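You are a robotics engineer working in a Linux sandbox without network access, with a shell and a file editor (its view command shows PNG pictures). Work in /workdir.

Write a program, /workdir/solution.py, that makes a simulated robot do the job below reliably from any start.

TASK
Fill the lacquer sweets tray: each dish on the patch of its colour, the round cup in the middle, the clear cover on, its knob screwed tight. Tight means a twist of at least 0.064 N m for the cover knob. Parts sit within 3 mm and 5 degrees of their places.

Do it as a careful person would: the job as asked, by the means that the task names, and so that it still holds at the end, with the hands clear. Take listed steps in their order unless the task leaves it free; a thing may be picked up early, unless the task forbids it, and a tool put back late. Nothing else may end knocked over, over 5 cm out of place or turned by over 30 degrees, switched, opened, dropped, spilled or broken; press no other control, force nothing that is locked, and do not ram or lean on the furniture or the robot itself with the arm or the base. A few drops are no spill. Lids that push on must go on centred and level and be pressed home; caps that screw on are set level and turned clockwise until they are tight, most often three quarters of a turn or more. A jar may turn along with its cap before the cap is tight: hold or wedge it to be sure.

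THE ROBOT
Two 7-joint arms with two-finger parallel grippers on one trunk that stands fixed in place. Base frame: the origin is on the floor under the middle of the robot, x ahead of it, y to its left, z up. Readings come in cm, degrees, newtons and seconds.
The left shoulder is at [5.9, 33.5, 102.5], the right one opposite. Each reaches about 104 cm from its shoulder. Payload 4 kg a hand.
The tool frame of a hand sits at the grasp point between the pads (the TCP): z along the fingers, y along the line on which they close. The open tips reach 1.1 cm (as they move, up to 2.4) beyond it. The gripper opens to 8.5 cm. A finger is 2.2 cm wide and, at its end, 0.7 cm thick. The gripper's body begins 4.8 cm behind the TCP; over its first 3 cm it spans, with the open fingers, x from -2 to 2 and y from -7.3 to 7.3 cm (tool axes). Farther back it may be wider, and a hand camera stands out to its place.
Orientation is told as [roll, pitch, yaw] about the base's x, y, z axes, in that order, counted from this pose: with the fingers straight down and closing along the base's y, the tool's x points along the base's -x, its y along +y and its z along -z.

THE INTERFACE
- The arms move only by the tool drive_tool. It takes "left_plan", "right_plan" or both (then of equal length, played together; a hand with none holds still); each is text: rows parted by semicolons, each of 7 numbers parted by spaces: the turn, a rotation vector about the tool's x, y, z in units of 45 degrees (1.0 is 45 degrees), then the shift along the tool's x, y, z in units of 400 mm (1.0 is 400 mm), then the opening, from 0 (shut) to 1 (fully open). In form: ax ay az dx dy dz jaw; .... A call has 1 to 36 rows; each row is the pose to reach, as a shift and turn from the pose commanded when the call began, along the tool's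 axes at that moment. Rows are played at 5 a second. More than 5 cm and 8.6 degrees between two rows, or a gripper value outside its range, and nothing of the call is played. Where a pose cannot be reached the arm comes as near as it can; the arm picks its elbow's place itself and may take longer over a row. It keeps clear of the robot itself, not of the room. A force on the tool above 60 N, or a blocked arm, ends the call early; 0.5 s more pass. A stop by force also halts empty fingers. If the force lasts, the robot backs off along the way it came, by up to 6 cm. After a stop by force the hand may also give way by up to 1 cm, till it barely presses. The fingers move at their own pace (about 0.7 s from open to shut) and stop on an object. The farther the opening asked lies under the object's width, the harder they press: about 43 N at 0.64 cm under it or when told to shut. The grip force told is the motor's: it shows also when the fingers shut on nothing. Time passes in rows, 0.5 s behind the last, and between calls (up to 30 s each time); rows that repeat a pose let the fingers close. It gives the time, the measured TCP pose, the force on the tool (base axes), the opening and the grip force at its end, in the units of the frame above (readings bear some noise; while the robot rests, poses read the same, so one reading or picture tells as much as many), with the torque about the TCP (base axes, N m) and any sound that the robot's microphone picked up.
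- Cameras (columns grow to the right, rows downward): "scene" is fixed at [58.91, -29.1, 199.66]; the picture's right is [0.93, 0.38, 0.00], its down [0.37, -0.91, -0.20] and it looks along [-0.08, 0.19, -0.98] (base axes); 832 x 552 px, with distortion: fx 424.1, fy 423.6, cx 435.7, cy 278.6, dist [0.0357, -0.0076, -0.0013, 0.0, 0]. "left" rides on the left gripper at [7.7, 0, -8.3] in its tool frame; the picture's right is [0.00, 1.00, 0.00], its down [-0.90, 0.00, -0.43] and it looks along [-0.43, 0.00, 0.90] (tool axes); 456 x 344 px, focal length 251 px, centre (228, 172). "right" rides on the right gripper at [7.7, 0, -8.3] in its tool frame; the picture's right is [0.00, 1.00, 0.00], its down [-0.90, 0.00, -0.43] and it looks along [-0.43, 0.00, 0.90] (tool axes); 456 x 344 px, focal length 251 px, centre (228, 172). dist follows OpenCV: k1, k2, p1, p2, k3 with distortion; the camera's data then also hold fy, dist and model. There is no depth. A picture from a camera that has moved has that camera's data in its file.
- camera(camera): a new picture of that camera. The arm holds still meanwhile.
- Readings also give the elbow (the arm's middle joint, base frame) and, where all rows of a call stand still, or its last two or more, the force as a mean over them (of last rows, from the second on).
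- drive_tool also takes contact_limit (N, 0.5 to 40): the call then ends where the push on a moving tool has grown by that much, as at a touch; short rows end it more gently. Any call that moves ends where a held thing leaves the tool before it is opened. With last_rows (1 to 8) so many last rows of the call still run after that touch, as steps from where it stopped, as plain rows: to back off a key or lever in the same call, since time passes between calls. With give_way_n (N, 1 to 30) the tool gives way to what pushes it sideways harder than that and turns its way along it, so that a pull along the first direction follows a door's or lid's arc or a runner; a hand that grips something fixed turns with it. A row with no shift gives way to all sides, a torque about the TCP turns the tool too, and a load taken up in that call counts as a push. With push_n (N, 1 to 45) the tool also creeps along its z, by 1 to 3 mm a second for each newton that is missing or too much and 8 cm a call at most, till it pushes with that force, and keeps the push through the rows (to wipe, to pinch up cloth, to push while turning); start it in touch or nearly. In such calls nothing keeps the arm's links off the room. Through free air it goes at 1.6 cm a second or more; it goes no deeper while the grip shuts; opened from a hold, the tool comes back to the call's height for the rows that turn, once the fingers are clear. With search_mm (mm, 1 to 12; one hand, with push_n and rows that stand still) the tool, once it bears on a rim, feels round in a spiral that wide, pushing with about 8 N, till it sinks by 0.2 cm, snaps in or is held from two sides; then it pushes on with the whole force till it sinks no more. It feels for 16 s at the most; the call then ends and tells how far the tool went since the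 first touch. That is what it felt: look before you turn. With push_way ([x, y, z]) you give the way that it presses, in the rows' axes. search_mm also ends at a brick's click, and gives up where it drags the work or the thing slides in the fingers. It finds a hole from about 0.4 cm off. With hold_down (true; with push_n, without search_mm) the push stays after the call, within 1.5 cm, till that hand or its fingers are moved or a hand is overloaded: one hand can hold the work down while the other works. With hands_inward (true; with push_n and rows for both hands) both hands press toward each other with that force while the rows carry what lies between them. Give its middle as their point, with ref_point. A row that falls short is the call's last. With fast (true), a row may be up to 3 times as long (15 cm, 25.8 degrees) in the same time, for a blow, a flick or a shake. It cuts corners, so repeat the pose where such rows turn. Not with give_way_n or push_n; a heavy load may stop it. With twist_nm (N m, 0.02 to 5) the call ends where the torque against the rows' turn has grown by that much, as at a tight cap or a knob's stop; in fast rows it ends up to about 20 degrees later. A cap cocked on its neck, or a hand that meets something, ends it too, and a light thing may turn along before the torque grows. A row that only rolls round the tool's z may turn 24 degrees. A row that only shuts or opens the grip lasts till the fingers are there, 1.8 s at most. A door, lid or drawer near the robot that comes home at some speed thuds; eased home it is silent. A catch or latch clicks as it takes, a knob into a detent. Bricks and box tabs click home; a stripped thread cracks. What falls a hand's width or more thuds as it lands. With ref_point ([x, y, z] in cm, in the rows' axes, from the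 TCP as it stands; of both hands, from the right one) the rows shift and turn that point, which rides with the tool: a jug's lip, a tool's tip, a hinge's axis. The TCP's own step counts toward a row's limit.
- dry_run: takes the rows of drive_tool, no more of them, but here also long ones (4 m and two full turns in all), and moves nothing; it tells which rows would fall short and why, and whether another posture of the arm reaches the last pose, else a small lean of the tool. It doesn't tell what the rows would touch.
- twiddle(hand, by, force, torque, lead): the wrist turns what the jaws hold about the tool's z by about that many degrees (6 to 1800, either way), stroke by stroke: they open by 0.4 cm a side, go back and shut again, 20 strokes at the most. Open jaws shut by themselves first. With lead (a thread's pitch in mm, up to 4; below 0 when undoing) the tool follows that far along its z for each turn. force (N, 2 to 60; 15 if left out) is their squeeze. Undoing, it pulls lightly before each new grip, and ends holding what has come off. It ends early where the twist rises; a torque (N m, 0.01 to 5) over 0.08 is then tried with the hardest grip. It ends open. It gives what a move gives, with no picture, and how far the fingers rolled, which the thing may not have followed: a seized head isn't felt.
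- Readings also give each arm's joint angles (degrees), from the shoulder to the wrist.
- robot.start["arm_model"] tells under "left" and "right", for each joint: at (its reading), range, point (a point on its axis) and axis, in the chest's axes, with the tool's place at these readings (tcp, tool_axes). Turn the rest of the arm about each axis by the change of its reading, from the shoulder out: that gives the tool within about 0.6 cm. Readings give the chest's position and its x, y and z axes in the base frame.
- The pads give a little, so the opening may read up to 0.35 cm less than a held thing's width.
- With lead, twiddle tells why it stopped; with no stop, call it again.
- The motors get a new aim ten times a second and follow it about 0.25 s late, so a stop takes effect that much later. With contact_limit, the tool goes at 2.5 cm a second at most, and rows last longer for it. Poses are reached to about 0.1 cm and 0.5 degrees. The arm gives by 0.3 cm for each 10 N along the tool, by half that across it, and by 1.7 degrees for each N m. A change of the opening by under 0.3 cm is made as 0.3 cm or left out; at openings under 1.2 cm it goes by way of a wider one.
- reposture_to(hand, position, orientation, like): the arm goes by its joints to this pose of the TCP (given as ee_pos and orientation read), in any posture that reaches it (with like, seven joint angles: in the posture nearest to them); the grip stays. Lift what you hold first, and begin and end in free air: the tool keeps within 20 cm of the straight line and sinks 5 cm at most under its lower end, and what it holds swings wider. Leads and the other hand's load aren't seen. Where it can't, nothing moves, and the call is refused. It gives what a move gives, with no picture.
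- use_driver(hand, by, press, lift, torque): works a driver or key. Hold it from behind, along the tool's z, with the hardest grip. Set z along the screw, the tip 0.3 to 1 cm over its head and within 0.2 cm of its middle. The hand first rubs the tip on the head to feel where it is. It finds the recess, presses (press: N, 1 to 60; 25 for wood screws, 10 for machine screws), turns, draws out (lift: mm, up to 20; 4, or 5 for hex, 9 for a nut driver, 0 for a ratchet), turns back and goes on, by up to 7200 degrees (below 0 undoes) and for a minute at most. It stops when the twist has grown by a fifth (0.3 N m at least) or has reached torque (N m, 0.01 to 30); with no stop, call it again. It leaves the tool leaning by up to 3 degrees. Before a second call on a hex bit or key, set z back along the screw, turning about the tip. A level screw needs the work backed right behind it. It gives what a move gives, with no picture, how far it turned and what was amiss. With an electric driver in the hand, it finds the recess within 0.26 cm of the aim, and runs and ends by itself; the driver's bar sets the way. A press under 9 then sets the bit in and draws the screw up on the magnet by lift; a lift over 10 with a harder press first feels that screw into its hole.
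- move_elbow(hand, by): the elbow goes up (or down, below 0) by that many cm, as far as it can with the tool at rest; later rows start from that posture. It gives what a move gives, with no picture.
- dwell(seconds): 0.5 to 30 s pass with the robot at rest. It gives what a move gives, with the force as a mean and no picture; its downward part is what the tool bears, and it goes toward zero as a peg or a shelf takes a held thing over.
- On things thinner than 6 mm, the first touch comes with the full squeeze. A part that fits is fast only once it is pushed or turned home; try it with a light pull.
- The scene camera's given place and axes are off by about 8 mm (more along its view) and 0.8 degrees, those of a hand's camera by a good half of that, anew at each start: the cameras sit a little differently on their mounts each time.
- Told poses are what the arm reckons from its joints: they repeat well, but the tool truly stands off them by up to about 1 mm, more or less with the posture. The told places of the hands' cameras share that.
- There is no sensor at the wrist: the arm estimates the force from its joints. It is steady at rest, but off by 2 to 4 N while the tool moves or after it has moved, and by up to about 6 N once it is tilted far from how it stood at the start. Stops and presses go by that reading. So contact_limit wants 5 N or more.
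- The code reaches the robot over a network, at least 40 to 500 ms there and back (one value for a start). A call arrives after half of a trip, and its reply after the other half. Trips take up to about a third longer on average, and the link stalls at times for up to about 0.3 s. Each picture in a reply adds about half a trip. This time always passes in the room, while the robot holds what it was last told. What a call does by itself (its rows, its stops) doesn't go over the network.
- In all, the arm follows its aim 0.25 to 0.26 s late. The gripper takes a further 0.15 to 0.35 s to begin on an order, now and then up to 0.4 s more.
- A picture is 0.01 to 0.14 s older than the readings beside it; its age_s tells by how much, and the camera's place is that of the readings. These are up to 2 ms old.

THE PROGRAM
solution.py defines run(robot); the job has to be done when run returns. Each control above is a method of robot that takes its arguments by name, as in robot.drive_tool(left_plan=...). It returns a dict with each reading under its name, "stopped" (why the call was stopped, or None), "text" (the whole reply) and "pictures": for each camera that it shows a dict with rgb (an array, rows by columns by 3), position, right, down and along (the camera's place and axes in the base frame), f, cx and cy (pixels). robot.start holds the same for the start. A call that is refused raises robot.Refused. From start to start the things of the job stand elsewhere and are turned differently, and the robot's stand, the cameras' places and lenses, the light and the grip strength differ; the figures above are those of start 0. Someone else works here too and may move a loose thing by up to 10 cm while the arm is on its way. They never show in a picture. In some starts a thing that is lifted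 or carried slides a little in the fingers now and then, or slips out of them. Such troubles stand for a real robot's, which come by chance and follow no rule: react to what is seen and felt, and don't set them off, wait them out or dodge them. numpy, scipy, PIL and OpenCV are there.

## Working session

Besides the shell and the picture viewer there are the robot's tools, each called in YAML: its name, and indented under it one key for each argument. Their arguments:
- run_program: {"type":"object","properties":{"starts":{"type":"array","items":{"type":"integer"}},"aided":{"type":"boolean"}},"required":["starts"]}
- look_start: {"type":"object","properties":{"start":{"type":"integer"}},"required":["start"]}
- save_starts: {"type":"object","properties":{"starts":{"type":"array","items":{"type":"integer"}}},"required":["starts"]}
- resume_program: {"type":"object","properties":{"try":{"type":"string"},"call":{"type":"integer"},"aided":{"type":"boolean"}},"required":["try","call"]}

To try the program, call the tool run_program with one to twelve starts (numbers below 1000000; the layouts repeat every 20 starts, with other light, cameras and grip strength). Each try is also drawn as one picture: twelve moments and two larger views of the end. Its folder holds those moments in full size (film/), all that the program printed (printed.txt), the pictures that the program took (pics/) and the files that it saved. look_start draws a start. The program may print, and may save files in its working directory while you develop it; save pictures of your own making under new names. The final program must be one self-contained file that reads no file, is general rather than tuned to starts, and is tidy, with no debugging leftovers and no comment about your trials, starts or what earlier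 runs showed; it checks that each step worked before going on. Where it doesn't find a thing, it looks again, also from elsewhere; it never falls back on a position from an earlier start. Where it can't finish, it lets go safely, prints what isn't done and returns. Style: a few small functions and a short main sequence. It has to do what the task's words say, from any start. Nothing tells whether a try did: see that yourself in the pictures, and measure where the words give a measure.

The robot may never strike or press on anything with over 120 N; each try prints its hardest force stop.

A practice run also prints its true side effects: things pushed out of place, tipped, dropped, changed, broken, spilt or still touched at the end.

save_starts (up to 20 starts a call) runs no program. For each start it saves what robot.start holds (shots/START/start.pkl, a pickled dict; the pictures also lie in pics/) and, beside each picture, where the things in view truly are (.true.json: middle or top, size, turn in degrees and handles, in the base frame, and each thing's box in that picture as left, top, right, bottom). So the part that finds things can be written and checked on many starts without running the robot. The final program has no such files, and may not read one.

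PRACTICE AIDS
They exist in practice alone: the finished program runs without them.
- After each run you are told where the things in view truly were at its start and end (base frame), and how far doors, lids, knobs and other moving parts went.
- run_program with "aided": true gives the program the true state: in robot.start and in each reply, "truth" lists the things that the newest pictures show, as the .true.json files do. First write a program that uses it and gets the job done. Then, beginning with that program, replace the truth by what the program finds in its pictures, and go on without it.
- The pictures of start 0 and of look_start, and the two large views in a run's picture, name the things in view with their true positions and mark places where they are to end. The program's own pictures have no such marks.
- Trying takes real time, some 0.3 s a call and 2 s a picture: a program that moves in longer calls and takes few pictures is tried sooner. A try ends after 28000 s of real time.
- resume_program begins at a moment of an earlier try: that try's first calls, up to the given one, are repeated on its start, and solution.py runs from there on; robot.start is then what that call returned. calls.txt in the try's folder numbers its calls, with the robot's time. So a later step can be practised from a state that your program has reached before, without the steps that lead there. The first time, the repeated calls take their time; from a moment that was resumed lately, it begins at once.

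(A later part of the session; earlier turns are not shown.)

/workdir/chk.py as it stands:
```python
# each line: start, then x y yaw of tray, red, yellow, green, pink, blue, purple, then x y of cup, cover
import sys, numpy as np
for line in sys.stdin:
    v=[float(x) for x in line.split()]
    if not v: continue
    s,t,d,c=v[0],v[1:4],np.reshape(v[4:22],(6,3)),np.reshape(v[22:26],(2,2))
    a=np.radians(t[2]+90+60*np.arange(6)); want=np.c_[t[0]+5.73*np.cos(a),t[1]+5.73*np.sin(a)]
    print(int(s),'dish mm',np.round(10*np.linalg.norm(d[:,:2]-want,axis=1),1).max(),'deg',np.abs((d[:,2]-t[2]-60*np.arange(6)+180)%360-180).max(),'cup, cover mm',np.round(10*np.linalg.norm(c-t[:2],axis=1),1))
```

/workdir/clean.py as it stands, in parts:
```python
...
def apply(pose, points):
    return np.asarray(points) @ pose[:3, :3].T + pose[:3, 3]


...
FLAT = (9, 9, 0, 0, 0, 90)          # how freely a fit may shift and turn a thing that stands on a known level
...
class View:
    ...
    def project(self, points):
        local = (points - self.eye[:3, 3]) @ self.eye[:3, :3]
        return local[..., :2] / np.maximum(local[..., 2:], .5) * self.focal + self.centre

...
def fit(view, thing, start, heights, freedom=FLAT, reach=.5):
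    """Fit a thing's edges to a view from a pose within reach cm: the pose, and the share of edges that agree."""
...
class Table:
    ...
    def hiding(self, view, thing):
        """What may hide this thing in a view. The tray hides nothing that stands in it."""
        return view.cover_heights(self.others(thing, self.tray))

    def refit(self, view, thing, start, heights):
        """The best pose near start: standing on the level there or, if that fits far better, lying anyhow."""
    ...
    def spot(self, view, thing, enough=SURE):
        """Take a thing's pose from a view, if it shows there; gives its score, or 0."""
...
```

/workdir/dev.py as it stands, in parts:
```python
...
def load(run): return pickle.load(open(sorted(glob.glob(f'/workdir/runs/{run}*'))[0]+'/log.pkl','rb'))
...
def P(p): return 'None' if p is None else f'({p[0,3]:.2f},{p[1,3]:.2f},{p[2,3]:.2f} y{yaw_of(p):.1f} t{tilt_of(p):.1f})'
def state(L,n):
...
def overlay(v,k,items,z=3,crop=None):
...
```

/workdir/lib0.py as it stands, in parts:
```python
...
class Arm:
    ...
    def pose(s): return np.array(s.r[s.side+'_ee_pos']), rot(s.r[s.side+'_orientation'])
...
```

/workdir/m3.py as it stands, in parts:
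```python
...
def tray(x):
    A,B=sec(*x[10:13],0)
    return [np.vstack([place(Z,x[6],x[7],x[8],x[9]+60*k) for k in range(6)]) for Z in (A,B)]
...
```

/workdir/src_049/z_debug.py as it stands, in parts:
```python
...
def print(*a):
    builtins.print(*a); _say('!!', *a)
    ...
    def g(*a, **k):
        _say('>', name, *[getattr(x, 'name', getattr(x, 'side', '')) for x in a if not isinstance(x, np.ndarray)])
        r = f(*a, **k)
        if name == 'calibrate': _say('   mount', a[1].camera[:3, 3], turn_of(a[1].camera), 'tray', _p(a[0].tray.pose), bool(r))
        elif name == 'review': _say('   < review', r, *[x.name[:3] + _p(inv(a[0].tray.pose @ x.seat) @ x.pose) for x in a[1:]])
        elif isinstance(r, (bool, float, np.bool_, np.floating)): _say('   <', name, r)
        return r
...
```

run_program:
  starts: [121,122,123,124,125,126,127,128,129,130,131,132]

```text
start 121: the program ran to its end; ended at 627 s after 319 calls; force stops 0; side effects: none; picture: runs/049_start121/film.png
truly, at the start (base frame, cm): lacquer sweets tray middle [46.0, 6.7, 83.0], turned -89.0 degrees; red sweets dish middle [48.4, 25.6, 83.5], turned -85.0 degrees; yellow sweets dish middle [40.8, 39.7, 83.5], turned 34.0 degrees; green sweets dish middle [50.5, -9.5, 83.5], turned -73.0 degrees; pink sweets dish middle [37.8, 24.5, 83.5], turned 91.0 degrees; blue sweets dish middle [60.7, 32.0, 83.5], turned 0.0 degrees; purple sweets dish middle [39.4, -12.5, 83.5], turned -105.0 degrees; round sweets cup middle [51.6, -20.2, 84.2], turned 159.0 degrees; clear tray cover middle [44.3, -36.8, 85.0], turned 10.0 degrees; cover knob middle [37.8, -20.8, 83.5], turned -152.0 degrees; pestle middle [63.0, 20.0, 90.0], turned -90.0 degrees; stone mortar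 middle [68.0, 8.0, 86.3], turned -90.0 degrees; mint bunch middle [67.2, -12.0, 83.6], turned -90.0 degrees; perilla bunch middle [67.2, -18.5, 83.6], turned -90.0 degrees; sponge middle [65.0, -33.0, 83.6]; juice glass middle [65.0, 42.0, 86.0], turned -82.0 degrees
truly, at the end (base frame, cm): lacquer sweets tray middle [46.2, 6.7, 83.0], turned -89.0 degrees; red sweets dish middle [51.9, 6.8, 84.3], turned -89.0 degrees; yellow sweets dish middle [48.9, 11.7, 84.3], turned -28.0 degrees; green sweets dish middle [43.2, 11.6, 84.3], turned 32.0 degrees; pink sweets dish middle [40.5, 6.6, 84.3], turned 91.0 degrees; blue sweets dish middle [43.5, 1.7, 84.3], turned 151.0 degrees; purple sweets dish middle [49.1, 1.8, 84.3], turned -149.0 degrees; round sweets cup middle [46.1, 6.7, 85.0], turned -176.0 degrees; clear tray cover middle [46.3, 6.8, 85.8], turned 63.0 degrees; cover knob middle [46.3, 6.8, 89.6], turned -135.0 degrees; lime middle [63.0, -42.0, 84.0], turned -80.0 degrees; juice glass middle [65.0, 42.0, 86.0], turned -82.0 degrees; tea cup middle [63.0, 50.0, 84.1], turned -86.0 degrees; tea cup middle [63.0, 57.0, 84.1], turned -98.0 degrees; sponge middle [65.0, -33.0, 83.6]; pestle middle [63.0, 20.0, 90.0], turned -90.0 degrees
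Done: the tray is filled and covered, and the knob bore a twist of 0.27 N m.

start 122: the program ran to its end; ended at 769 s after 357 calls; force stops 0; side effects: none; picture: runs/049_start122/film.png
truly, at the start (base frame, cm): lacquer sweets tray middle [50.5, -3.9, 83.0], turned -85.0 degrees; red sweets dish middle [58.5, 18.5, 83.5], turned 174.0 degrees; yellow sweets dish middle [42.5, 30.7, 83.5], turned -63.0 degrees; green sweets dish middle [55.1, -20.8, 83.5], turned -91.0 degrees; pink sweets dish middle [47.5, 17.9, 83.5], turned -22.0 degrees; blue sweets dish middle [56.6, 33.3, 83.5], turned 120.0 degrees; purple sweets dish middle [40.5, -22.6, 83.5], turned -137.0 degrees; round sweets cup middle [56.7, -30.6, 84.2], turned -90.0 degrees; clear tray cover middle [46.5, -46.7, 85.0], turned -74.0 degrees; cover knob middle [48.4, -23.1, 83.5], turned -1.0 degrees; pestle middle [68.0, 10.0, 90.0], turned -90.0 degrees; sponge middle [70.0, -43.0, 83.6]; perilla bunch middle [72.2, -28.5, 83.6], turned -90.0 degrees; mint bunch middle [72.2, -22.0, 83.6], turned -90.0 degrees; lime middle [68.0, -52.0, 84.0], turned -80.0 degrees; juice glass middle [70.0, 32.0, 86.0], turned -82.0 degrees
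truly, at the end (base frame, cm): lacquer sweets tray middle [50.7, -3.7, 83.0], turned -85.0 degrees; red sweets dish middle [56.3, -3.2, 84.3], turned -85.0 degrees; yellow sweets dish middle [53.1, 1.4, 84.3], turned -25.0 degrees; green sweets dish middle [47.4, 1.0, 84.3], turned 34.0 degrees; pink sweets dish middle [45.0, -4.3, 84.3], turned 95.0 degrees; blue sweets dish middle [48.3, -8.9, 84.3], turned 155.0 degrees; purple sweets dish middle [54.0, -8.4, 84.3], turned -145.0 degrees; round sweets cup middle [50.6, -3.8, 85.0], turned -62.0 degrees; clear tray cover middle [50.7, -3.6, 85.8], turned -18.0 degrees; cover knob middle [50.7, -3.6, 89.6], turned 12.0 degrees; tea cup middle [68.0, 47.0, 84.1], turned -98.0 degrees; tea cup middle [68.0, 40.0, 84.1], turned -86.0 degrees; lime middle [68.0, -52.0, 84.0], turned -80.0 degrees; sponge middle [70.0, -43.0, 83.6]; juice glass middle [70.0, 32.0, 86.0], turned -82.0 degrees; measuring cup middle [70.0, 57.0, 85.9], turned -101.0 degrees
truly, parts that move: citrus press ram slides from 0 (shut) to 70 (open) mm: 0 at the start, 0 to 0 on the way, 0 at the end
Trouble: the purple dish slipped out of the fingers
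Trouble: the pink dish slipped out of the fingers
Trouble: the blue dish slipped out of the fingers
Done: the tray is filled and covered, and the knob bore a twist of 0.21 N m.

start 123: the program ran to its end; ended at 637 s after 309 calls; force stops 0; side effects: none; picture: runs/049_start123/film.png
truly, at the start (base frame, cm): lacquer sweets tray middle [48.4, 3.2, 83.0], turned -88.0 degrees; red sweets dish middle [51.2, 20.0, 83.5], turned -106.0 degrees; yellow sweets dish middle [49.4, 41.3, 83.5], turned 156.0 degrees; green sweets dish middle [52.9, -16.6, 83.5], turned -20.0 degrees; pink sweets dish middle [38.2, 19.6, 83.5], turned 60.0 degrees; blue sweets dish middle [53.7, 30.6, 83.5], turned -25.0 degrees; purple sweets dish middle [42.1, -12.6, 83.5], turned -87.0 degrees; round sweets cup middle [33.4, -24.3, 84.2], turned 37.0 degrees; clear tray cover middle [46.0, -42.1, 85.0], turned 19.0 degrees; cover knob middle [46.6, -25.8, 83.5], turned -171.0 degrees; pestle middle [63.0, 15.0, 90.0], turned -90.0 degrees; mint bunch middle [67.2, -17.0, 83.6], turned -90.0 degrees; stone mortar middle [68.0, 3.0, 86.3], turned -90.0 degrees; perilla bunch middle [67.2, -23.5, 83.6], turned -90.0 degrees; juice glass middle [65.0, 37.0, 86.0], turned -82.0 degrees; sponge middle [65.0, -38.0, 83.6]
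truly, at the end (base frame, cm): lacquer sweets tray middle [48.5, 3.1, 83.0], turned -88.0 degrees; red sweets dish middle [54.2, 3.2, 84.3], turned -89.0 degrees; yellow sweets dish middle [51.2, 8.1, 84.3], turned -29.0 degrees; green sweets dish middle [45.6, 8.0, 84.3], turned 32.0 degrees; pink sweets dish middle [42.9, 2.9, 84.3], turned 92.0 degrees; blue sweets dish middle [45.8, -1.9, 84.3], turned 151.0 degrees; purple sweets dish middle [51.4, -1.8, 84.3], turned -148.0 degrees; round sweets cup middle [48.5, 3.1, 85.0], turned 58.0 degrees; clear tray cover middle [48.4, 2.9, 85.8], turned 60.0 degrees; cover knob middle [48.4, 2.9, 89.6], turned -107.0 degrees; lime middle [63.0, -47.0, 84.0], turned -80.0 degrees; tea cup middle [63.0, 45.0, 84.1], turned -86.0 degrees; tea cup middle [63.0, 52.0, 84.1], turned -98.0 degrees; juice glass middle [65.0, 37.0, 86.0], turned -82.0 degrees; sponge middle [65.0, -38.0, 83.6]; measuring cup middle [65.0, 62.0, 85.9], turned -101.0 degrees
truly, parts that move: citrus press ram slides from 0 (shut) to 70 (open) mm: 0 at the start, 0 to 0 on the way, 0 at the end
Done: the tray is filled and covered, and the knob bore a twist of 0.18 N m.

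start 124: the program ran to its end; ended at 826 s after 380 calls; force stops 0; side effects: none; picture: runs/049_start124/film.png
truly, at the start (base frame, cm): lacquer sweets tray middle [60.7, 12.6, 83.0], turned -89.0 degrees; red sweets dish middle [68.0, 28.5, 83.5], turned -2.0 degrees; yellow sweets dish middle [54.4, 44.2, 83.5], turned 65.0 degrees; green sweets dish middle [69.2, -3.5, 83.5], turned 180.0 degrees; pink sweets dish middle [55.5, 29.5, 83.5], turned 33.0 degrees; blue sweets dish middle [68.8, 41.5, 83.5], turned 131.0 degrees; purple sweets dish middle [54.0, -5.1, 83.5], turned -111.0 degrees; round sweets cup middle [66.9, -12.0, 84.2], turned 136.0 degrees; clear tray cover middle [57.6, -35.0, 85.0], turned 131.0 degrees; cover knob middle [58.2, -14.7, 83.5], turned -75.0 degrees; pestle middle [78.0, 25.0, 90.0], turned -90.0 degrees; juice glass middle [80.0, 47.0, 86.0], turned -82.0 degrees; tea cup middle [78.0, 55.0, 84.1], turned -86.0 degrees
truly, at the end (base frame, cm): lacquer sweets tray middle [60.7, 12.6, 83.0], turned -89.0 degrees; red sweets dish middle [66.4, 12.9, 84.3], turned -88.0 degrees; yellow sweets dish middle [63.4, 17.7, 84.3], turned -28.0 degrees; green sweets dish middle [57.7, 17.5, 84.3], turned 31.0 degrees; pink sweets dish middle [55.1, 12.5, 84.3], turned 91.0 degrees; blue sweets dish middle [58.0, 7.7, 84.3], turned 152.0 degrees; purple sweets dish middle [63.7, 7.8, 84.3], turned -149.0 degrees; round sweets cup middle [60.8, 12.7, 85.0], turned 158.0 degrees; clear tray cover middle [60.8, 12.7, 85.8], turned 146.0 degrees; cover knob middle [60.8, 12.7, 89.6], turned -87.0 degrees
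truly, parts that move: citrus press ram slides from 0 (shut) to 70 (open) mm: 0 at the start, 0 to 0 on the way, 0 at the end
Trouble: the pink dish slipped out of the fingers
Trouble: the blue dish slipped out of the fingers
Done: the tray is filled and covered, and the knob bore a twist of 0.32 N m.

start 125: the program ran to its end; ended at 655 s after 302 calls; force stops 0; side effects: none; picture: runs/049_start125/film.png
truly, at the start (base frame, cm): lacquer sweets tray middle [57.9, 1.5, 83.0], turned -88.0 degrees; red sweets dish middle [62.3, 19.5, 83.5], turned 46.0 degrees; yellow sweets dish middle [53.4, 38.5, 83.5], turned 50.0 degrees; green sweets dish middle [69.6, -18.5, 83.5], turned -94.0 degrees; pink sweets dish middle [49.9, 18.3, 83.5], turned -5.0 degrees; blue sweets dish middle [72.0, 29.8, 83.5], turned 90.0 degrees; purple sweets dish middle [58.7, -16.4, 83.5], turned 159.0 degrees; round sweets cup middle [60.4, -25.7, 84.2], turned -73.0 degrees; clear tray cover middle [55.5, -42.8, 85.0], turned -159.0 degrees; cover knob middle [52.9, -25.4, 83.5], turned 178.0 degrees; sponge middle [80.0, -38.0, 83.6]; perilla bunch middle [82.3, -23.5, 83.6], turned -90.0 degrees; mint bunch middle [82.3, -17.0, 83.6], turned -90.0 degrees; pestle middle [78.0, 15.0, 90.0], turned -90.0 degrees; lime middle [78.0, -47.0, 84.0], turned -80.0 degrees
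truly, at the end (base frame, cm): lacquer sweets tray middle [58.3, 1.5, 83.0], turned -88.0 degrees; red sweets dish middle [63.9, 1.7, 84.3], turned -88.0 degrees; yellow sweets dish middle [60.9, 6.4, 84.3], turned -28.0 degrees; green sweets dish middle [55.3, 6.3, 84.3], turned 31.0 degrees; pink sweets dish middle [52.6, 1.3, 84.3], turned 92.0 degrees; blue sweets dish middle [55.6, -3.6, 84.3], turned 152.0 degrees; purple sweets dish middle [61.2, -3.4, 84.3], turned -148.0 degrees; round sweets cup middle [58.2, 1.5, 85.0], turned -47.0 degrees; clear tray cover middle [58.4, 1.4, 85.8], turned -112.0 degrees; cover knob middle [58.4, 1.4, 89.6], turned -155.0 degrees; lime middle [78.0, -47.0, 84.0], turned -80.0 degrees; tea cup middle [78.0, 45.0, 84.1], turned -86.0 degrees
truly, parts that move: citrus press ram slides from 0 (shut) to 70 (open) mm: 0 at the start, 0 to 0 on the way, 0 at the end
Done: the tray is filled and covered, and the knob bore a twist of 0.24 N m.

start 126: the program ran to its end; ended at 720 s after 345 calls; force stops 0; side effects: none; picture: runs/049_start126/film.png
truly, at the start (base frame, cm): lacquer sweets tray middle [62.9, 13.1, 83.0], turned 88.0 degrees; red sweets dish middle [66.6, 32.5, 83.5], turned -22.0 degrees; yellow sweets dish middle [51.7, 41.1, 83.5], turned -50.0 degrees; green sweets dish middle [68.6, -3.2, 83.5], turned 5.0 degrees; pink sweets dish middle [52.5, 30.4, 83.5], turned 168.0 degrees; blue sweets dish middle [63.6, 45.4, 83.5], turned 71.0 degrees; purple sweets dish middle [51.7, -4.9, 83.5], turned 45.0 degrees; round sweets cup middle [65.5, -15.5, 84.2], turned -90.0 degrees; clear tray cover middle [58.4, -32.3, 85.0], turned -23.0 degrees; cover knob middle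 [60.5, -8.8, 83.5], turned 68.0 degrees; pestle middle [78.0, 25.0, 90.0], turned -90.0 degrees; juice glass middle [80.0, 47.0, 86.0], turned -82.0 degrees
truly, at the end (base frame, cm): lacquer sweets tray middle [63.1, 13.1, 83.0], turned 88.0 degrees; red sweets dish middle [57.4, 13.3, 84.3], turned 88.0 degrees; yellow sweets dish middle [60.1, 8.3, 84.3], turned 148.0 degrees; green sweets dish middle [65.7, 8.1, 84.3], turned -152.0 degrees; pink sweets dish middle [68.8, 12.8, 84.3], turned -92.0 degrees; blue sweets dish middle [66.2, 17.9, 84.3], turned -32.0 degrees; purple sweets dish middle [60.4, 18.1, 84.3], turned 28.0 degrees; round sweets cup middle [63.2, 13.1, 85.0], turned -59.0 degrees; clear tray cover middle [63.2, 13.1, 85.8], turned 18.0 degrees; cover knob middle [63.2, 13.1, 89.6], turned 86.0 degrees
truly, parts that move: citrus press ram slides from 0 (shut) to 70 (open) mm: 0 at the start, 0 to 0 on the way, 0 at the end
Done: the tray is filled and covered, and the knob bore a twist of 0.15 N m.

start 127: the program ran to its end; ended at 680 s after 322 calls; force stops 0; side effects: none; picture: runs/049_start127/film.png
truly, at the start (base frame, cm): lacquer sweets tray middle [55.9, 4.1, 83.0], turned -1.0 degrees; red sweets dish middle [61.7, 25.7, 83.5], turned -75.0 degrees; yellow sweets dish middle [51.4, 36.0, 83.5], turned -79.0 degrees; green sweets dish middle [68.5, -12.2, 83.5], turned 94.0 degrees; pink sweets dish middle [51.0, 22.2, 83.5], turned -42.0 degrees; blue sweets dish middle [62.5, 39.0, 83.5], turned -152.0 degrees; purple sweets dish middle [54.3, -14.2, 83.5], turned 137.0 degrees; round sweets cup middle [65.6, -21.9, 84.2], turned -177.0 degrees; clear tray cover middle [61.2,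 -40.9, 85.0], turned -85.0 degrees; cover knob middle [57.3, -25.8, 83.5], turned -164.0 degrees; pestle middle [78.0, 15.0, 90.0], turned -90.0 degrees
truly, at the end (base frame, cm): lacquer sweets tray middle [55.9, 4.2, 83.0], turned -1.0 degrees; red sweets dish middle [56.0, 9.9, 84.3], turned -1.0 degrees; yellow sweets dish middle [51.0, 7.1, 84.3], turned 59.0 degrees; green sweets dish middle [51.0, 1.4, 84.3], turned 119.0 degrees; pink sweets dish middle [55.7, -1.5, 84.3], turned 178.0 degrees; blue sweets dish middle [60.7, 1.3, 84.3], turned -122.0 degrees; purple sweets dish middle [60.9, 6.9, 84.3], turned -61.0 degrees; round sweets cup middle [55.9, 4.1, 85.0], turned -160.0 degrees; clear tray cover middle [56.0, 4.2, 85.8], turned -48.0 degrees; cover knob middle [56.0, 4.2, 89.6], turned -100.0 degrees; tea cup middle [78.0, 45.0, 84.1], turned -86.0 degrees
truly, parts that move: herb spinner crank turns from 0 (shut) to 360 (open) degrees: -0 at the start, -0 to -0 on the way, -0 at the end
Trouble: the blue dish slipped out of the fingers
Done: the tray is filled and covered, and the knob bore a twist of 0.32 N m.

start 128: the program ran to its end; ended at 610 s after 300 calls; force stops 0; side effects: none; picture: runs/049_start128/film.png
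truly, at the start (base frame, cm): lacquer sweets tray middle [44.0, 2.2, 83.0], turned -86.0 degrees; red sweets dish middle [53.9, 21.2, 83.5], turned 135.0 degrees; yellow sweets dish middle [38.0, 43.0, 83.5], turned 108.0 degrees; green sweets dish middle [54.1, -14.8, 83.5], turned -18.0 degrees; pink sweets dish middle [37.6, 19.5, 83.5], turned 49.0 degrees; blue sweets dish middle [52.4, 38.2, 83.5], turned 140.0 degrees; purple sweets dish middle [41.2, -17.4, 83.5], turned 21.0 degrees; round sweets cup middle [52.0, -25.6, 84.2], turned 54.0 degrees; clear tray cover middle [45.9, -42.6, 85.0], turned 82.0 degrees; cover knob middle [41.0, -25.2, 83.5], turned -100.0 degrees; pestle middle [63.0, 15.0, 90.0], turned -90.0 degrees; juice glass middle [65.0, 37.0, 86.0], turned -82.0 degrees; tea cup middle [63.0, 45.0, 84.1], turned -86.0 degrees; mint bunch middle [67.2, -17.0, 83.6], turned -90.0 degrees; perilla bunch middle [67.2, -23.5, 83.6], turned -90.0 degrees; tea cup middle [63.0, 52.0, 84.1], turned -98.0 degrees
truly, at the end (base frame, cm): lacquer sweets tray middle [44.1, 2.1, 83.0], turned -87.0 degrees; red sweets dish middle [49.8, 2.4, 84.3], turned -87.0 degrees; yellow sweets dish middle [46.7, 7.2, 84.3], turned -27.0 degrees; green sweets dish middle [41.1, 6.9, 84.3], turned 34.0 degrees; pink sweets dish middle [38.5, 1.8, 84.3], turned 94.0 degrees; blue sweets dish middle [41.5, -3.0, 84.3], turned 152.0 degrees; purple sweets dish middle [47.2, -2.6, 84.3], turned -146.0 degrees; round sweets cup middle [44.2, 2.1, 85.0], turned 87.0 degrees; clear tray cover middle [44.3, 2.2, 85.8], turned 58.0 degrees; cover knob middle [44.3, 2.2, 89.6], turned -147.0 degrees; tea cup middle [63.0, 45.0, 84.1], turned -86.0 degrees; lime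 middle [63.0, -47.0, 84.0], turned -80.0 degrees; tea cup middle [63.0, 52.0, 84.1], turned -98.0 degrees; juice glass middle [65.0, 37.0, 86.0], turned -82.0 degrees; sponge middle [65.0, -38.0, 83.6]; measuring cup middle [65.0, 62.0, 85.9], turned -101.0 degrees
truly, parts that move: citrus press ram slides from 0 (shut) to 70 (open) mm: 0 at the start, 0 to 0 on the way, 0 at the end
Done: the tray is filled and covered, and the knob bore a twist of 0.43 N m.

start 129: the program ran to its end; ended at 696 s after 309 calls; force stops 0; side effects: none; picture: runs/049_start129/film.png
truly, at the start (base frame, cm): lacquer sweets tray middle [48.3, -2.3, 83.0], turned -85.0 degrees; red sweets dish middle [53.6, 19.0, 83.5], turned -104.0 degrees; yellow sweets dish middle [35.7, 30.6, 83.5], turned 123.0 degrees; green sweets dish middle [50.3, -19.6, 83.5], turned -70.0 degrees; pink sweets dish middle [37.3, 18.0, 83.5], turned -52.0 degrees; blue sweets dish middle [47.3, 31.4, 83.5], turned -62.0 degrees; purple sweets dish middle [40.0, -28.1, 83.5], turned -91.0 degrees; round sweets cup middle [50.7, -29.2, 84.2], turned -5.0 degrees; clear tray cover middle [46.3, -47.9, 85.0], turned 162.0 degrees; cover knob middle [32.8, -23.5, 83.5], turned -150.0 degrees; pestle middle [63.0, 10.0, 90.0], turned -90.0 degrees; mint bunch middle [67.3, -22.0, 83.6], turned -90.0 degrees; perilla bunch middle [67.3, -28.5, 83.6], turned -90.0 degrees; stone mortar middle [68.0, -2.0, 86.3], turned -90.0 degrees; juice glass middle [65.0, 32.0, 86.0], turned -82.0 degrees; sponge middle [65.0, -43.0, 83.6]
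truly, at the end (base frame, cm): lacquer sweets tray middle [48.4, -2.3, 83.0], turned -85.0 degrees; red sweets dish middle [54.0, -1.8, 84.3], turned -85.0 degrees; yellow sweets dish middle [50.8, 2.9, 84.3], turned -25.0 degrees; green sweets dish middle [45.1, 2.3, 84.3], turned 35.0 degrees; pink sweets dish middle [42.7, -2.9, 84.3], turned 96.0 degrees; blue sweets dish middle [46.1, -7.5, 84.3], turned 155.0 degrees; purple sweets dish middle [51.7, -6.9, 84.3], turned -144.0 degrees; round sweets cup middle [48.4, -2.3, 85.0], turned 26.0 degrees; clear tray cover middle [48.4, -2.2, 85.8], turned -153.0 degrees; cover knob middle [48.4, -2.2, 89.6], turned -149.0 degrees; tea cup middle [63.0, 47.0, 84.1], turned -98.0 degrees; tea cup middle [63.0, 40.0, 84.1], turned -86.0 degrees; lime middle [63.0, -52.0, 84.0], turned -80.0 degrees; sponge middle [65.0, -43.0, 83.6]; juice glass middle [65.0, 32.0, 86.0], turned -82.0 degrees; measuring cup middle [65.0, 57.0, 85.9], turned -101.0 degrees
Done: the tray is filled and covered, and the knob bore a twist of 0.40 N m.

start 130: the program ran to its end; ended at 1068 s after 461 calls; force stops 0; side effects: none; picture: runs/049_start130/film.png
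truly, at the start (base frame, cm): lacquer sweets tray middle [44.6, 13.6, 83.0], turned -87.0 degrees; red sweets dish middle [52.5, 31.2, 83.5], turned -4.0 degrees; yellow sweets dish middle [38.3, 49.0, 83.5], turned 70.0 degrees; green sweets dish middle [54.4, -2.4, 83.5], turned 177.0 degrees; pink sweets dish middle [41.3, 31.8, 83.5], turned 152.0 degrees; blue sweets dish middle [51.9, 46.5, 83.5], turned 92.0 degrees; purple sweets dish middle [36.3, -2.4, 83.5], turned 176.0 degrees; round sweets cup middle [48.2, -13.5, 84.2], turned -106.0 degrees; clear tray cover middle [45.5, -31.5, 85.0], turned -10.0 degrees; cover knob middle [35.1, -14.1, 83.5], turned 145.0 degrees; pestle middle [63.0, 25.0, 90.0], turned -90.0 degrees; stone mortar middle [68.0, 13.0, 86.3], turned -90.0 degrees; juice glass middle [65.0, 47.0, 86.0], turned -82.0 degrees; mint bunch middle [67.3, -7.0, 83.6], turned -90.0 degrees
truly, at the end (base frame, cm): lacquer sweets tray middle [44.9, 13.2, 83.0], turned -88.0 degrees; red sweets dish middle [50.6, 13.4, 84.3], turned -88.0 degrees; yellow sweets dish middle [47.5, 18.2, 84.3], turned -28.0 degrees; green sweets dish middle [41.9, 18.0, 84.3], turned 32.0 degrees; pink sweets dish middle [39.3, 12.9, 84.3], turned 92.0 degrees; blue sweets dish middle [42.2, 8.2, 84.3], turned 152.0 degrees; purple sweets dish middle [47.9, 8.3, 84.3], turned -148.0 degrees; round sweets cup middle [44.8, 13.1, 85.0], turned -91.0 degrees; clear tray cover middle [45.0, 13.2, 85.8], turned 23.0 degrees; cover knob middle [45.0, 13.2, 89.6], turned 142.0 degrees; juice glass middle [65.0, 47.0, 86.0], turned -82.0 degrees; lime middle [63.0, -37.0, 84.0], turned -80.0 degrees; tea cup middle [63.0, 55.0, 84.1], turned -86.0 degrees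; pestle middle [63.0, 25.0, 90.0], turned -90.0 degrees; tea cup middle [63.0, 62.0, 84.1], turned -98.0 degrees; sponge middle [65.0, -28.0, 83.6]
truly, parts that move: citrus press ram slides from 0 (shut) to 70 (open) mm: 0 at the start, 0 to 0 on the way, 0 at the end
Trouble: the yellow dish is off its seat
Trouble: the yellow dish is off its seat
Trouble: the yellow dish is off its seat
Trouble: the yellow dish is off its seat
Done: the tray is filled and covered, and the knob bore a twist of 0.28 N m.

start 131: the program ran to its end; ended at 705 s after 330 calls; force stops 0; side effects: none; picture: runs/049_start131/film.png
truly, at the start (base frame, cm): lacquer sweets tray middle [57.4, -1.5, 83.0], turned -94.0 degrees; red sweets dish middle [58.3, 15.3, 83.5], turned -100.0 degrees; yellow sweets dish middle [47.5, 30.9, 83.5], turned -138.0 degrees; green sweets dish middle [58.4, -19.3, 83.5], turned -18.0 degrees; pink sweets dish middle [46.0, 13.8, 83.5], turned -10.0 degrees; blue sweets dish middle [68.7, 21.7, 83.5], turned -54.0 degrees; purple sweets dish middle [45.9, -19.2, 83.5], turned -98.0 degrees; round sweets cup middle [63.2, -30.4, 84.2], turned -91.0 degrees; clear tray cover middle [54.9, -49.0, 85.0], turned -37.0 degrees; cover knob middle [55.0, -29.7, 83.5], turned -147.0 degrees; pestle middle [73.0, 10.0, 90.0], turned -90.0 degrees; juice glass middle [75.0, 32.0, 86.0], turned -82.0 degrees; stone mortar middle [78.0, -2.0, 86.3], turned -90.0 degrees; mint bunch middle [77.2, -22.0, 83.6], turned -90.0 degrees; perilla bunch middle [77.2, -28.5, 83.6], turned -90.0 degrees
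truly, at the end (base frame, cm): lacquer sweets tray middle [57.6, -1.3, 83.0], turned -94.0 degrees; red sweets dish middle [63.3, -1.7, 84.3], turned -94.0 degrees; yellow sweets dish middle [60.8, 3.4, 84.3], turned -34.0 degrees; green sweets dish middle [55.2, 3.8, 84.3], turned 26.0 degrees; pink sweets dish middle [52.0, -0.9, 84.3], turned 86.0 degrees; blue sweets dish middle [54.4, -6.1, 84.3], turned 146.0 degrees; purple sweets dish middle [60.0, -6.4, 84.3], turned -153.0 degrees; round sweets cup middle [57.6, -1.3, 85.0], turned -62.0 degrees; clear tray cover middle [57.7, -1.2, 85.8], turned 6.0 degrees; cover knob middle [57.7, -1.2, 89.6], turned -102.0 degrees; tea cup middle [73.0, 40.0, 84.1], turned -86.0 degrees; lime middle [73.0, -52.0, 84.0], turned -80.0 degrees; sponge middle [75.0, -43.0, 83.6]; juice glass middle [75.0, 32.0, 86.0], turned -82.0 degrees
Trouble: the cover slipped out of the fingers
Done: the tray is filled and covered, and the knob bore a twist of 0.24 N m.

start 132: the program ran to its end; ended at 637 s after 295 calls; force stops 0; side effects: none; picture: runs/049_start132/film.png
truly, at the start (base frame, cm): lacquer sweets tray middle [45.8, 3.0, 83.0], turned -89.0 degrees; red sweets dish middle [49.8, 21.8, 83.5], turned 134.0 degrees; yellow sweets dish middle [48.7, 43.1, 83.5], turned -21.0 degrees; green sweets dish middle [45.4, -16.0, 83.5], turned -120.0 degrees; pink sweets dish middle [36.8, 21.1, 83.5], turned 0.0 degrees; blue sweets dish middle [43.2, 32.5, 83.5], turned 1.0 degrees; purple sweets dish middle [34.4, -14.6, 83.5], turned -58.0 degrees; round sweets cup middle [50.5, -25.5, 84.2], turned -90.0 degrees; clear tray cover middle [44.6, -42.3, 85.0], turned 73.0 degrees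; cover knob middle [34.2, -23.9, 83.5], turned 90.0 degrees; pestle middle [63.0, 15.0, 90.0], turned -90.0 degrees; mint bunch middle [67.2, -17.0, 83.6], turned -90.0 degrees; stone mortar middle [68.0, 3.0, 86.3], turned -90.0 degrees; perilla bunch middle [67.2, -23.5, 83.6], turned -90.0 degrees; juice glass middle [65.0, 37.0, 86.0], turned -82.0 degrees; sponge middle [65.0, -38.0, 83.6]
truly, at the end (base frame, cm): lacquer sweets tray middle [45.8, 3.0, 83.0], turned -89.0 degrees; red sweets dish middle [51.6, 3.0, 84.3], turned -90.0 degrees; yellow sweets dish middle [48.7, 7.9, 84.3], turned -30.0 degrees; green sweets dish middle [43.0, 7.9, 84.3], turned 31.0 degrees; pink sweets dish middle [40.2, 2.9, 84.3], turned 91.0 degrees; blue sweets dish middle [43.1, -2.0, 84.3], turned 151.0 degrees; purple sweets dish middle [48.7, -1.9, 84.3], turned -149.0 degrees; round sweets cup middle [45.9, 3.0, 85.0], turned -67.0 degrees; clear tray cover middle [46.0, 2.9, 85.8], turned 125.0 degrees; cover knob middle [46.0, 2.9, 89.6], turned 105.0 degrees; tea cup middle [63.0, 45.0, 84.1], turned -86.0 degrees; lime middle [63.0, -47.0, 84.0], turned -80.0 degrees; tea cup middle [63.0, 52.0, 84.1], turned -98.0 degrees; juice glass middle [65.0, 37.0, 86.0], turned -82.0 degrees; sponge middle [65.0, -38.0, 83.6]; measuring cup middle [65.0, 62.0, 85.9], turned -101.0 degrees
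truly, parts that move: citrus press ram slides from 0 (shut) to 70 (open) mm: 0 at the start, 0 to 0 on the way, 0 at the end
Done: the tray is filled and covered, and the knob bore a twist of 0.13 N m.
```

```bash
cd /workdir; python chk.py <<'E'
121 46.2 6.7 -89 51.9 6.8 -89 48.9 11.7 -28 43.2 11.6 32 40.5 6.6 91 43.5 1.7 151 49.1 1.8 -149 46.1 6.7 46.3 6.8
122 50.7 -3.7 -85 56.3 -3.2 -85 53.1 1.4 -25 47.4 1.0 34 45.0 -4.3 95 48.3 -8.9 155 54.0 -8.4 -145 50.6 -3.8 50.7 -3.6
123 48.5 3.1 -88 54.2 3.2 -89 51.2 8.1 -29 45.6 8.0 32 42.9 2.9 92 45.8 -1.9 151 51.4 -1.8 -148 48.5 3.1 48.4 2.9
124 60.7 12.6 -89 66.4 12.9 -88 63.4 17.7 -28 57.7 17.5 31 55.1 12.5 91 58.0 7.7 152 63.7 7.8 -149 60.8 12.7 60.8 12.7
125 58.3 1.5 -88 63.9 1.7 -88 60.9 6.4 -28 55.3 6.3 31 52.6 1.3 92 55.6 -3.6 152 61.2 -3.4 -148 58.2 1.5 58.4 1.4
126 63.1 13.1 88 57.4 13.3 88 60.1 8.3 148 65.7 8.1 -152 68.8 12.8 -92 66.2 17.9 -32 60.4 18.1 28 63.2 13.1 63.2 13.1
127 55.9 4.2 -1 56.0 9.9 -1 51.0 7.1 59 51.0 1.4 119 55.7 -1.5 178 60.7 1.3 -122 60.9 6.9 -61 55.9 4.1 56.0 4.2
128 44.1 2.1 -87 49.8 2.4 -87 46.7 7.2 -27 41.1 6.9 34 38.5 1.8 94 41.5 -3.0 152 47.2 -2.6 -146 44.2 2.1 44.3 2.2
129 48.4 -2.3 -85 54.0 -1.8 -85 50.8 2.9 -25 45.1 2.3 35 42.7 -2.9 96 46.1 -7.5 155 51.7 -6.9 -144 48.4 -2.3 48.4 -2.2
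130 44.9 13.2 -88 50.6 13.4 -88 47.5 18.2 -28 41.9 18.0 32 39.3 12.9 92 42.2 8.2 152 47.9 8.3 -148 44.8 13.1 45.0 13.2
131 57.6 -1.3 -94 63.3 -1.7 -94 60.8 3.4 -34 55.2 3.8 26 52.0 -0.9 86 54.4 -6.1 146 60.0 -6.4 -153 57.6 -1.3 57.7 -1.2
132 45.8 3.0 -89 51.6 3.0 -90 48.7 7.9 -30 43.0 7.9 31 40.2 2.9 91 43.1 -2.0 151 48.7 -1.9 -149 45.9 3.0 46.0 2.9
E
awk '/> bring  yellow/{f=1} f' runs/049_start130/debug.txt | grep "LOOK\|seated\|hold\|< \|!!\|search tray\|search yellow dish0" | cut -c1-130 | head -90; grep "< stroke" runs/049_start132/debug.txt runs/049_start126/debug.txt | awk '{printf "%.2f ", $NF}'
```

```text
121 dish mm 0.8 deg 1.0 cup, cover mm [1.  1.4]
122 dish mm 1.1 deg 1.0 cup, cover mm [1.4 1. ]
123 dish mm 1.4 deg 1.0 cup, cover mm [0.  2.2]
124 dish mm 2.0 deg 1.0 cup, cover mm [1.4 1.4]
125 dish mm 1.8 deg 1.0 cup, cover mm [1.  1.4]
126 dish mm 1.1 deg 0.0 cup, cover mm [1. 1.]
127 dish mm 1.2 deg 1.0 cup, cover mm [1. 1.]
128 dish mm 1.2 deg 1.0 cup, cover mm [1.  2.2]
129 dish mm 1.2 deg 1.0 cup, cover mm [0. 1.]
130 dish mm 1.6 deg 0.0 cup, cover mm [1.4 1. ]
131 dish mm 1.2 deg 1.0 cup, cover mm [0.  1.4]
132 dish mm 1.7 deg 1.0 cup, cover mm [1.  2.2]
  135 LOOK left
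     search yellow dish0 (38.23,49.02,82.00 y159.5 t0.0) 1.00
  143 LOOK left
     hold (0.02,0.02,-3.65 y-90.1 t0.1) -> (0.49,0.00,-4.87 y-85.8 t0.2) [-0.06  0.06  4.36]
     search tray0 (44.80,13.25,82.00 y2.1 t0.0) 0.89
   < lower 1.6248950680438838
  146 LOOK left
     hold (0.49,0.00,-4.87 y-85.8 t0.2) -> (0.48,-0.00,-4.87 y-85.7 t0.2) [-0.06  0.06  0.03]
     search tray0 (44.79,13.22,82.00 y2.0 t0.0) 0.73
   < lower 0.28060626756783336
   < set_on 0.28060626756783336
  151 LOOK left
     hold (0.48,-0.00,-4.87 y-85.7 t0.2) -> (0.50,-0.01,-4.92 y-86.0 t0.3) [-0.07  0.04 -0.23]
     search tray0 (44.79,13.23,82.00 y2.2 t0.0) 0.92
   < lower 1.6039063504247792
  154 LOOK left
     hold (0.50,-0.01,-4.92 y-86.0 t0.3) -> (0.23,0.06,-5.00 y-85.3 t0.4) [-0.03  0.05  0.63]
     search tray0 (44.78,13.27,82.00 y2.2 t0.0) 0.71
   < lower -0.20602997802707534
   < set_on 0.20602997802707534
  160 LOOK left
     search tray0 (44.78,13.27,82.00 y2.0 t0.0) 0.96
     seated? yellow dish (0.02,0.17,0.00 y-0.7 t0.0) 0.72
  162 LOOK left
     search tray0 (44.78,13.28,82.00 y2.0 t0.0) 0.92
     seated? yellow dish (0.03,0.17,0.00 y-0.5 t0.0) 0.87
   < review True yel(0.03,0.17,0.00 y-0.5 t0.0)
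  164 LOOK left
     search yellow dish0 (47.38,18.36,82.80 y61.5 t0.0) 0.98
  171 LOOK left
     hold (0.01,-0.03,-3.62 y-89.8 t0.4) -> (0.01,-0.01,-3.67 y-89.9 t0.4) [-0.03  0.04 -0.11]
     search tray0 (44.78,13.28,82.00 y2.2 t0.0) 0.84
   < lower 1.5188145159033866
  174 LOOK left
     hold (0.01,-0.01,-3.67 y-89.9 t0.4) -> (-0.02,-0.00,-3.61 y-89.7 t0.5) [-0.01  0.04  0.23]
     search tray0 (44.80,13.27,82.00 y2.4 t0.0) 0.75
   < lower -0.025069652267490028
   < set_on 0.025069652267490028
  180 LOOK left
     search tray0 (44.76,13.23,82.00 y2.0 t0.0) 0.92
     seated? yellow dish (-0.27,-0.16,0.00 y-2.7 t0.0) 0.69
  182 LOOK left
     search tray0 (44.77,13.25,82.00 y2.1 t0.0) 0.91
     seated? yellow dish (-0.30,-0.06,0.00 y-0.4 t0.0) 0.83
  185 LOOK left
     search tray0 (44.78,13.25,82.00 y2.0 t0.0) 0.69
     seated? yellow dish (-0.36,0.14,0.00 y0.7 t0.0) 0.76
  188 LOOK left
     search tray0 (44.77,13.30,82.00 y2.0 t0.0) 0.91
     seated? yellow dish (-0.02,-0.01,0.00 y-1.0 t0.0) 0.68
   < review False yel(-0.03,0.03,-0.03 y0.6 t0.1)
!! Trouble: the yellow dish is off its seat
  190 LOOK left
     search yellow dish0 (47.41,18.34,82.80 y62.1 t0.0) 0.79
  192 LOOK left
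     search tray0 (44.79,13.27,82.00 y2.2 t0.0) 0.83
     seated? yellow dish (-0.27,0.02,0.00 y0.5 t0.0) 0.47
  194 LOOK left
     search tray0 (44.78,13.28,82.00 y2.2 t0.0) 0.90
     seated? yellow dish (-0.24,0.03,0.00 y-0.6 t0.0) 0.49
  197 LOOK left
     search tray0 (44.81,13.26,82.00 y2.1 t0.0) 0.90
     seated? yellow dish (-0.30,0.02,0.08 y0.2 t2.5) 0.96
  199 LOOK left
     search tray0 (44.76,13.24,82.00 y2.1 t0.0) 0.95
     seated? yellow dish (-0.31,0.08,0.00 y0.5 t0.0) 0.50
   < review False yel(0.02,0.04,0.00 y-0.0 t0.0)
  202 LOOK left
     search yellow dish0 (47.41,18.34,82.80 y62.6 t0.0) 1.00
  209 LOOK left
     hold (0.03,0.03,-3.59 y-90.1 t0.3) -> (0.03,-0.02,-3.65 y-90.3 t0.3) [-0.    0.01 -0.19]
     search tray0 (44.80,13.28,82.00 y2.3 t0.0) 0.88
   < lower 1.6132892576228102
  212 LOOK left
     hold (0.03,-0.02,-3.65 y-90.3 t0.3) -> (0.01,-0.01,-3.62 y-90.1 t0.3) [0.   0.02 0.18]
     search tray0 (44.76,13.29,82.00 y2.3 t0.0) 0.73
   < lower -0.02145941418356756
   < set_on 0.02145941418356756
  218 LOOK left
     search tray0 (44.78,13.23,82.00 y2.0 t0.0) 0.94
     seated? yellow dish (-0.26,-0.09,0.00 y-1.2 t0.0) 0.89
  220 LOOK left
     search tray0 (44.77,13.26,82.00 y2.1 t0.0) 0.94
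     seated? yellow dish (0.05,0.10,0.00 y0.4 t0.0) 0.72
  223 LOOK left
     search tray0 (44.80,13.25,82.00 y2.1 t0.0) 0.90
     seated? yellow dish (-0.31,0.13,0.00 y1.0 t0.0) 0.69
  226 LOOK left
     search tray0 (44.77,13.26,82.00 y2.1 t0.0) 0.93
     seated? yellow dish (-0.09,-0.05,0.00 y-0.6 t0.0) 0.44
0.00 0.02 0.02 -0.01 0.01 0.03 0.13 0.39 0.05 -0.02 0.02 0.02 0.01 0.07 0.15 0.45 
```

```bash
cd /workdir; cat > t_y.py <<'E'
from dev import *
L=load('049_start130'); ims=[];ims2=[]
for n in (180,182,192,197,218):
    t,v,k=state(L,n); g=t.dishes[1]; g.touched=True; t.spot(v,t.tray,.4); H=t.hiding(v,g)
    seat=t.tray.pose@g.seat
    p,s=t.refit(v,g,seat,H)
    print(n,P(inv(seat)@p),f'{s:.2f}',[ (r,P(inv(seat)@fit(v,g,seat,H,FLAT,r)[0]),round(fit(v,g,seat,H,FLAT,r)[1],2)) for r in (.15,.3)])
    c=v.project(apply(p,(0,0,2.5))); r=int(5.5*v.focal/norm(p[:3,3]-v.eye[:3,3]))+4; z=6
    a=overlay(v,k,[(g,p,H)],z=z); b=overlay(v,k,[],z=z)
    for im,o in ((a,ims),(b,ims2)):
        o.append(cv2.resize(cv2.getRectSubPix(im,(2*r*z,2*r*z),tuple(map(float,c*z))),(400,400),interpolation=cv2.INTER_AREA))
cv2.imwrite('v/s.png',np.vstack([np.hstack(x) for x in (ims,ims2)]))
E
rm -f v/s.png; python t_y.py
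```

```text
180 (-0.27,-0.16,0.00 y-2.7 t0.0) 0.69 [(0.15, '(0.03,0.16,0.00 y1.0 t0.0)', np.float64(0.59)), (0.3, '(-0.04,-0.29,0.00 y1.4 t0.0)', np.float64(0.76))]
182 (-0.30,-0.06,0.00 y-0.4 t0.0) 0.83 [(0.15, '(0.02,0.13,0.00 y0.9 t0.0)', np.float64(0.61)), (0.3, '(0.02,0.14,0.00 y0.8 t0.0)', np.float64(0.61))]
192 (-0.27,0.02,0.00 y0.5 t0.0) 0.47 [(0.15, '(-0.27,0.02,0.00 y0.4 t0.0)', np.float64(0.49)), (0.3, '(-0.27,0.02,0.00 y0.5 t0.0)', np.float64(0.47))]
197 (-0.30,0.02,0.08 y0.2 t2.5) 0.96 [(0.15, '(0.02,0.13,0.00 y1.1 t0.0)', np.float64(0.67)), (0.3, '(0.02,0.13,0.00 y1.1 t0.0)', np.float64(0.67))]
218 (-0.26,-0.09,0.00 y-1.2 t0.0) 0.89 [(0.15, '(0.09,0.11,0.00 y0.5 t0.0)', np.float64(0.59)), (0.3, '(-0.08,-0.28,0.00 y3.4 t0.0)', np.float64(0.5))]
```

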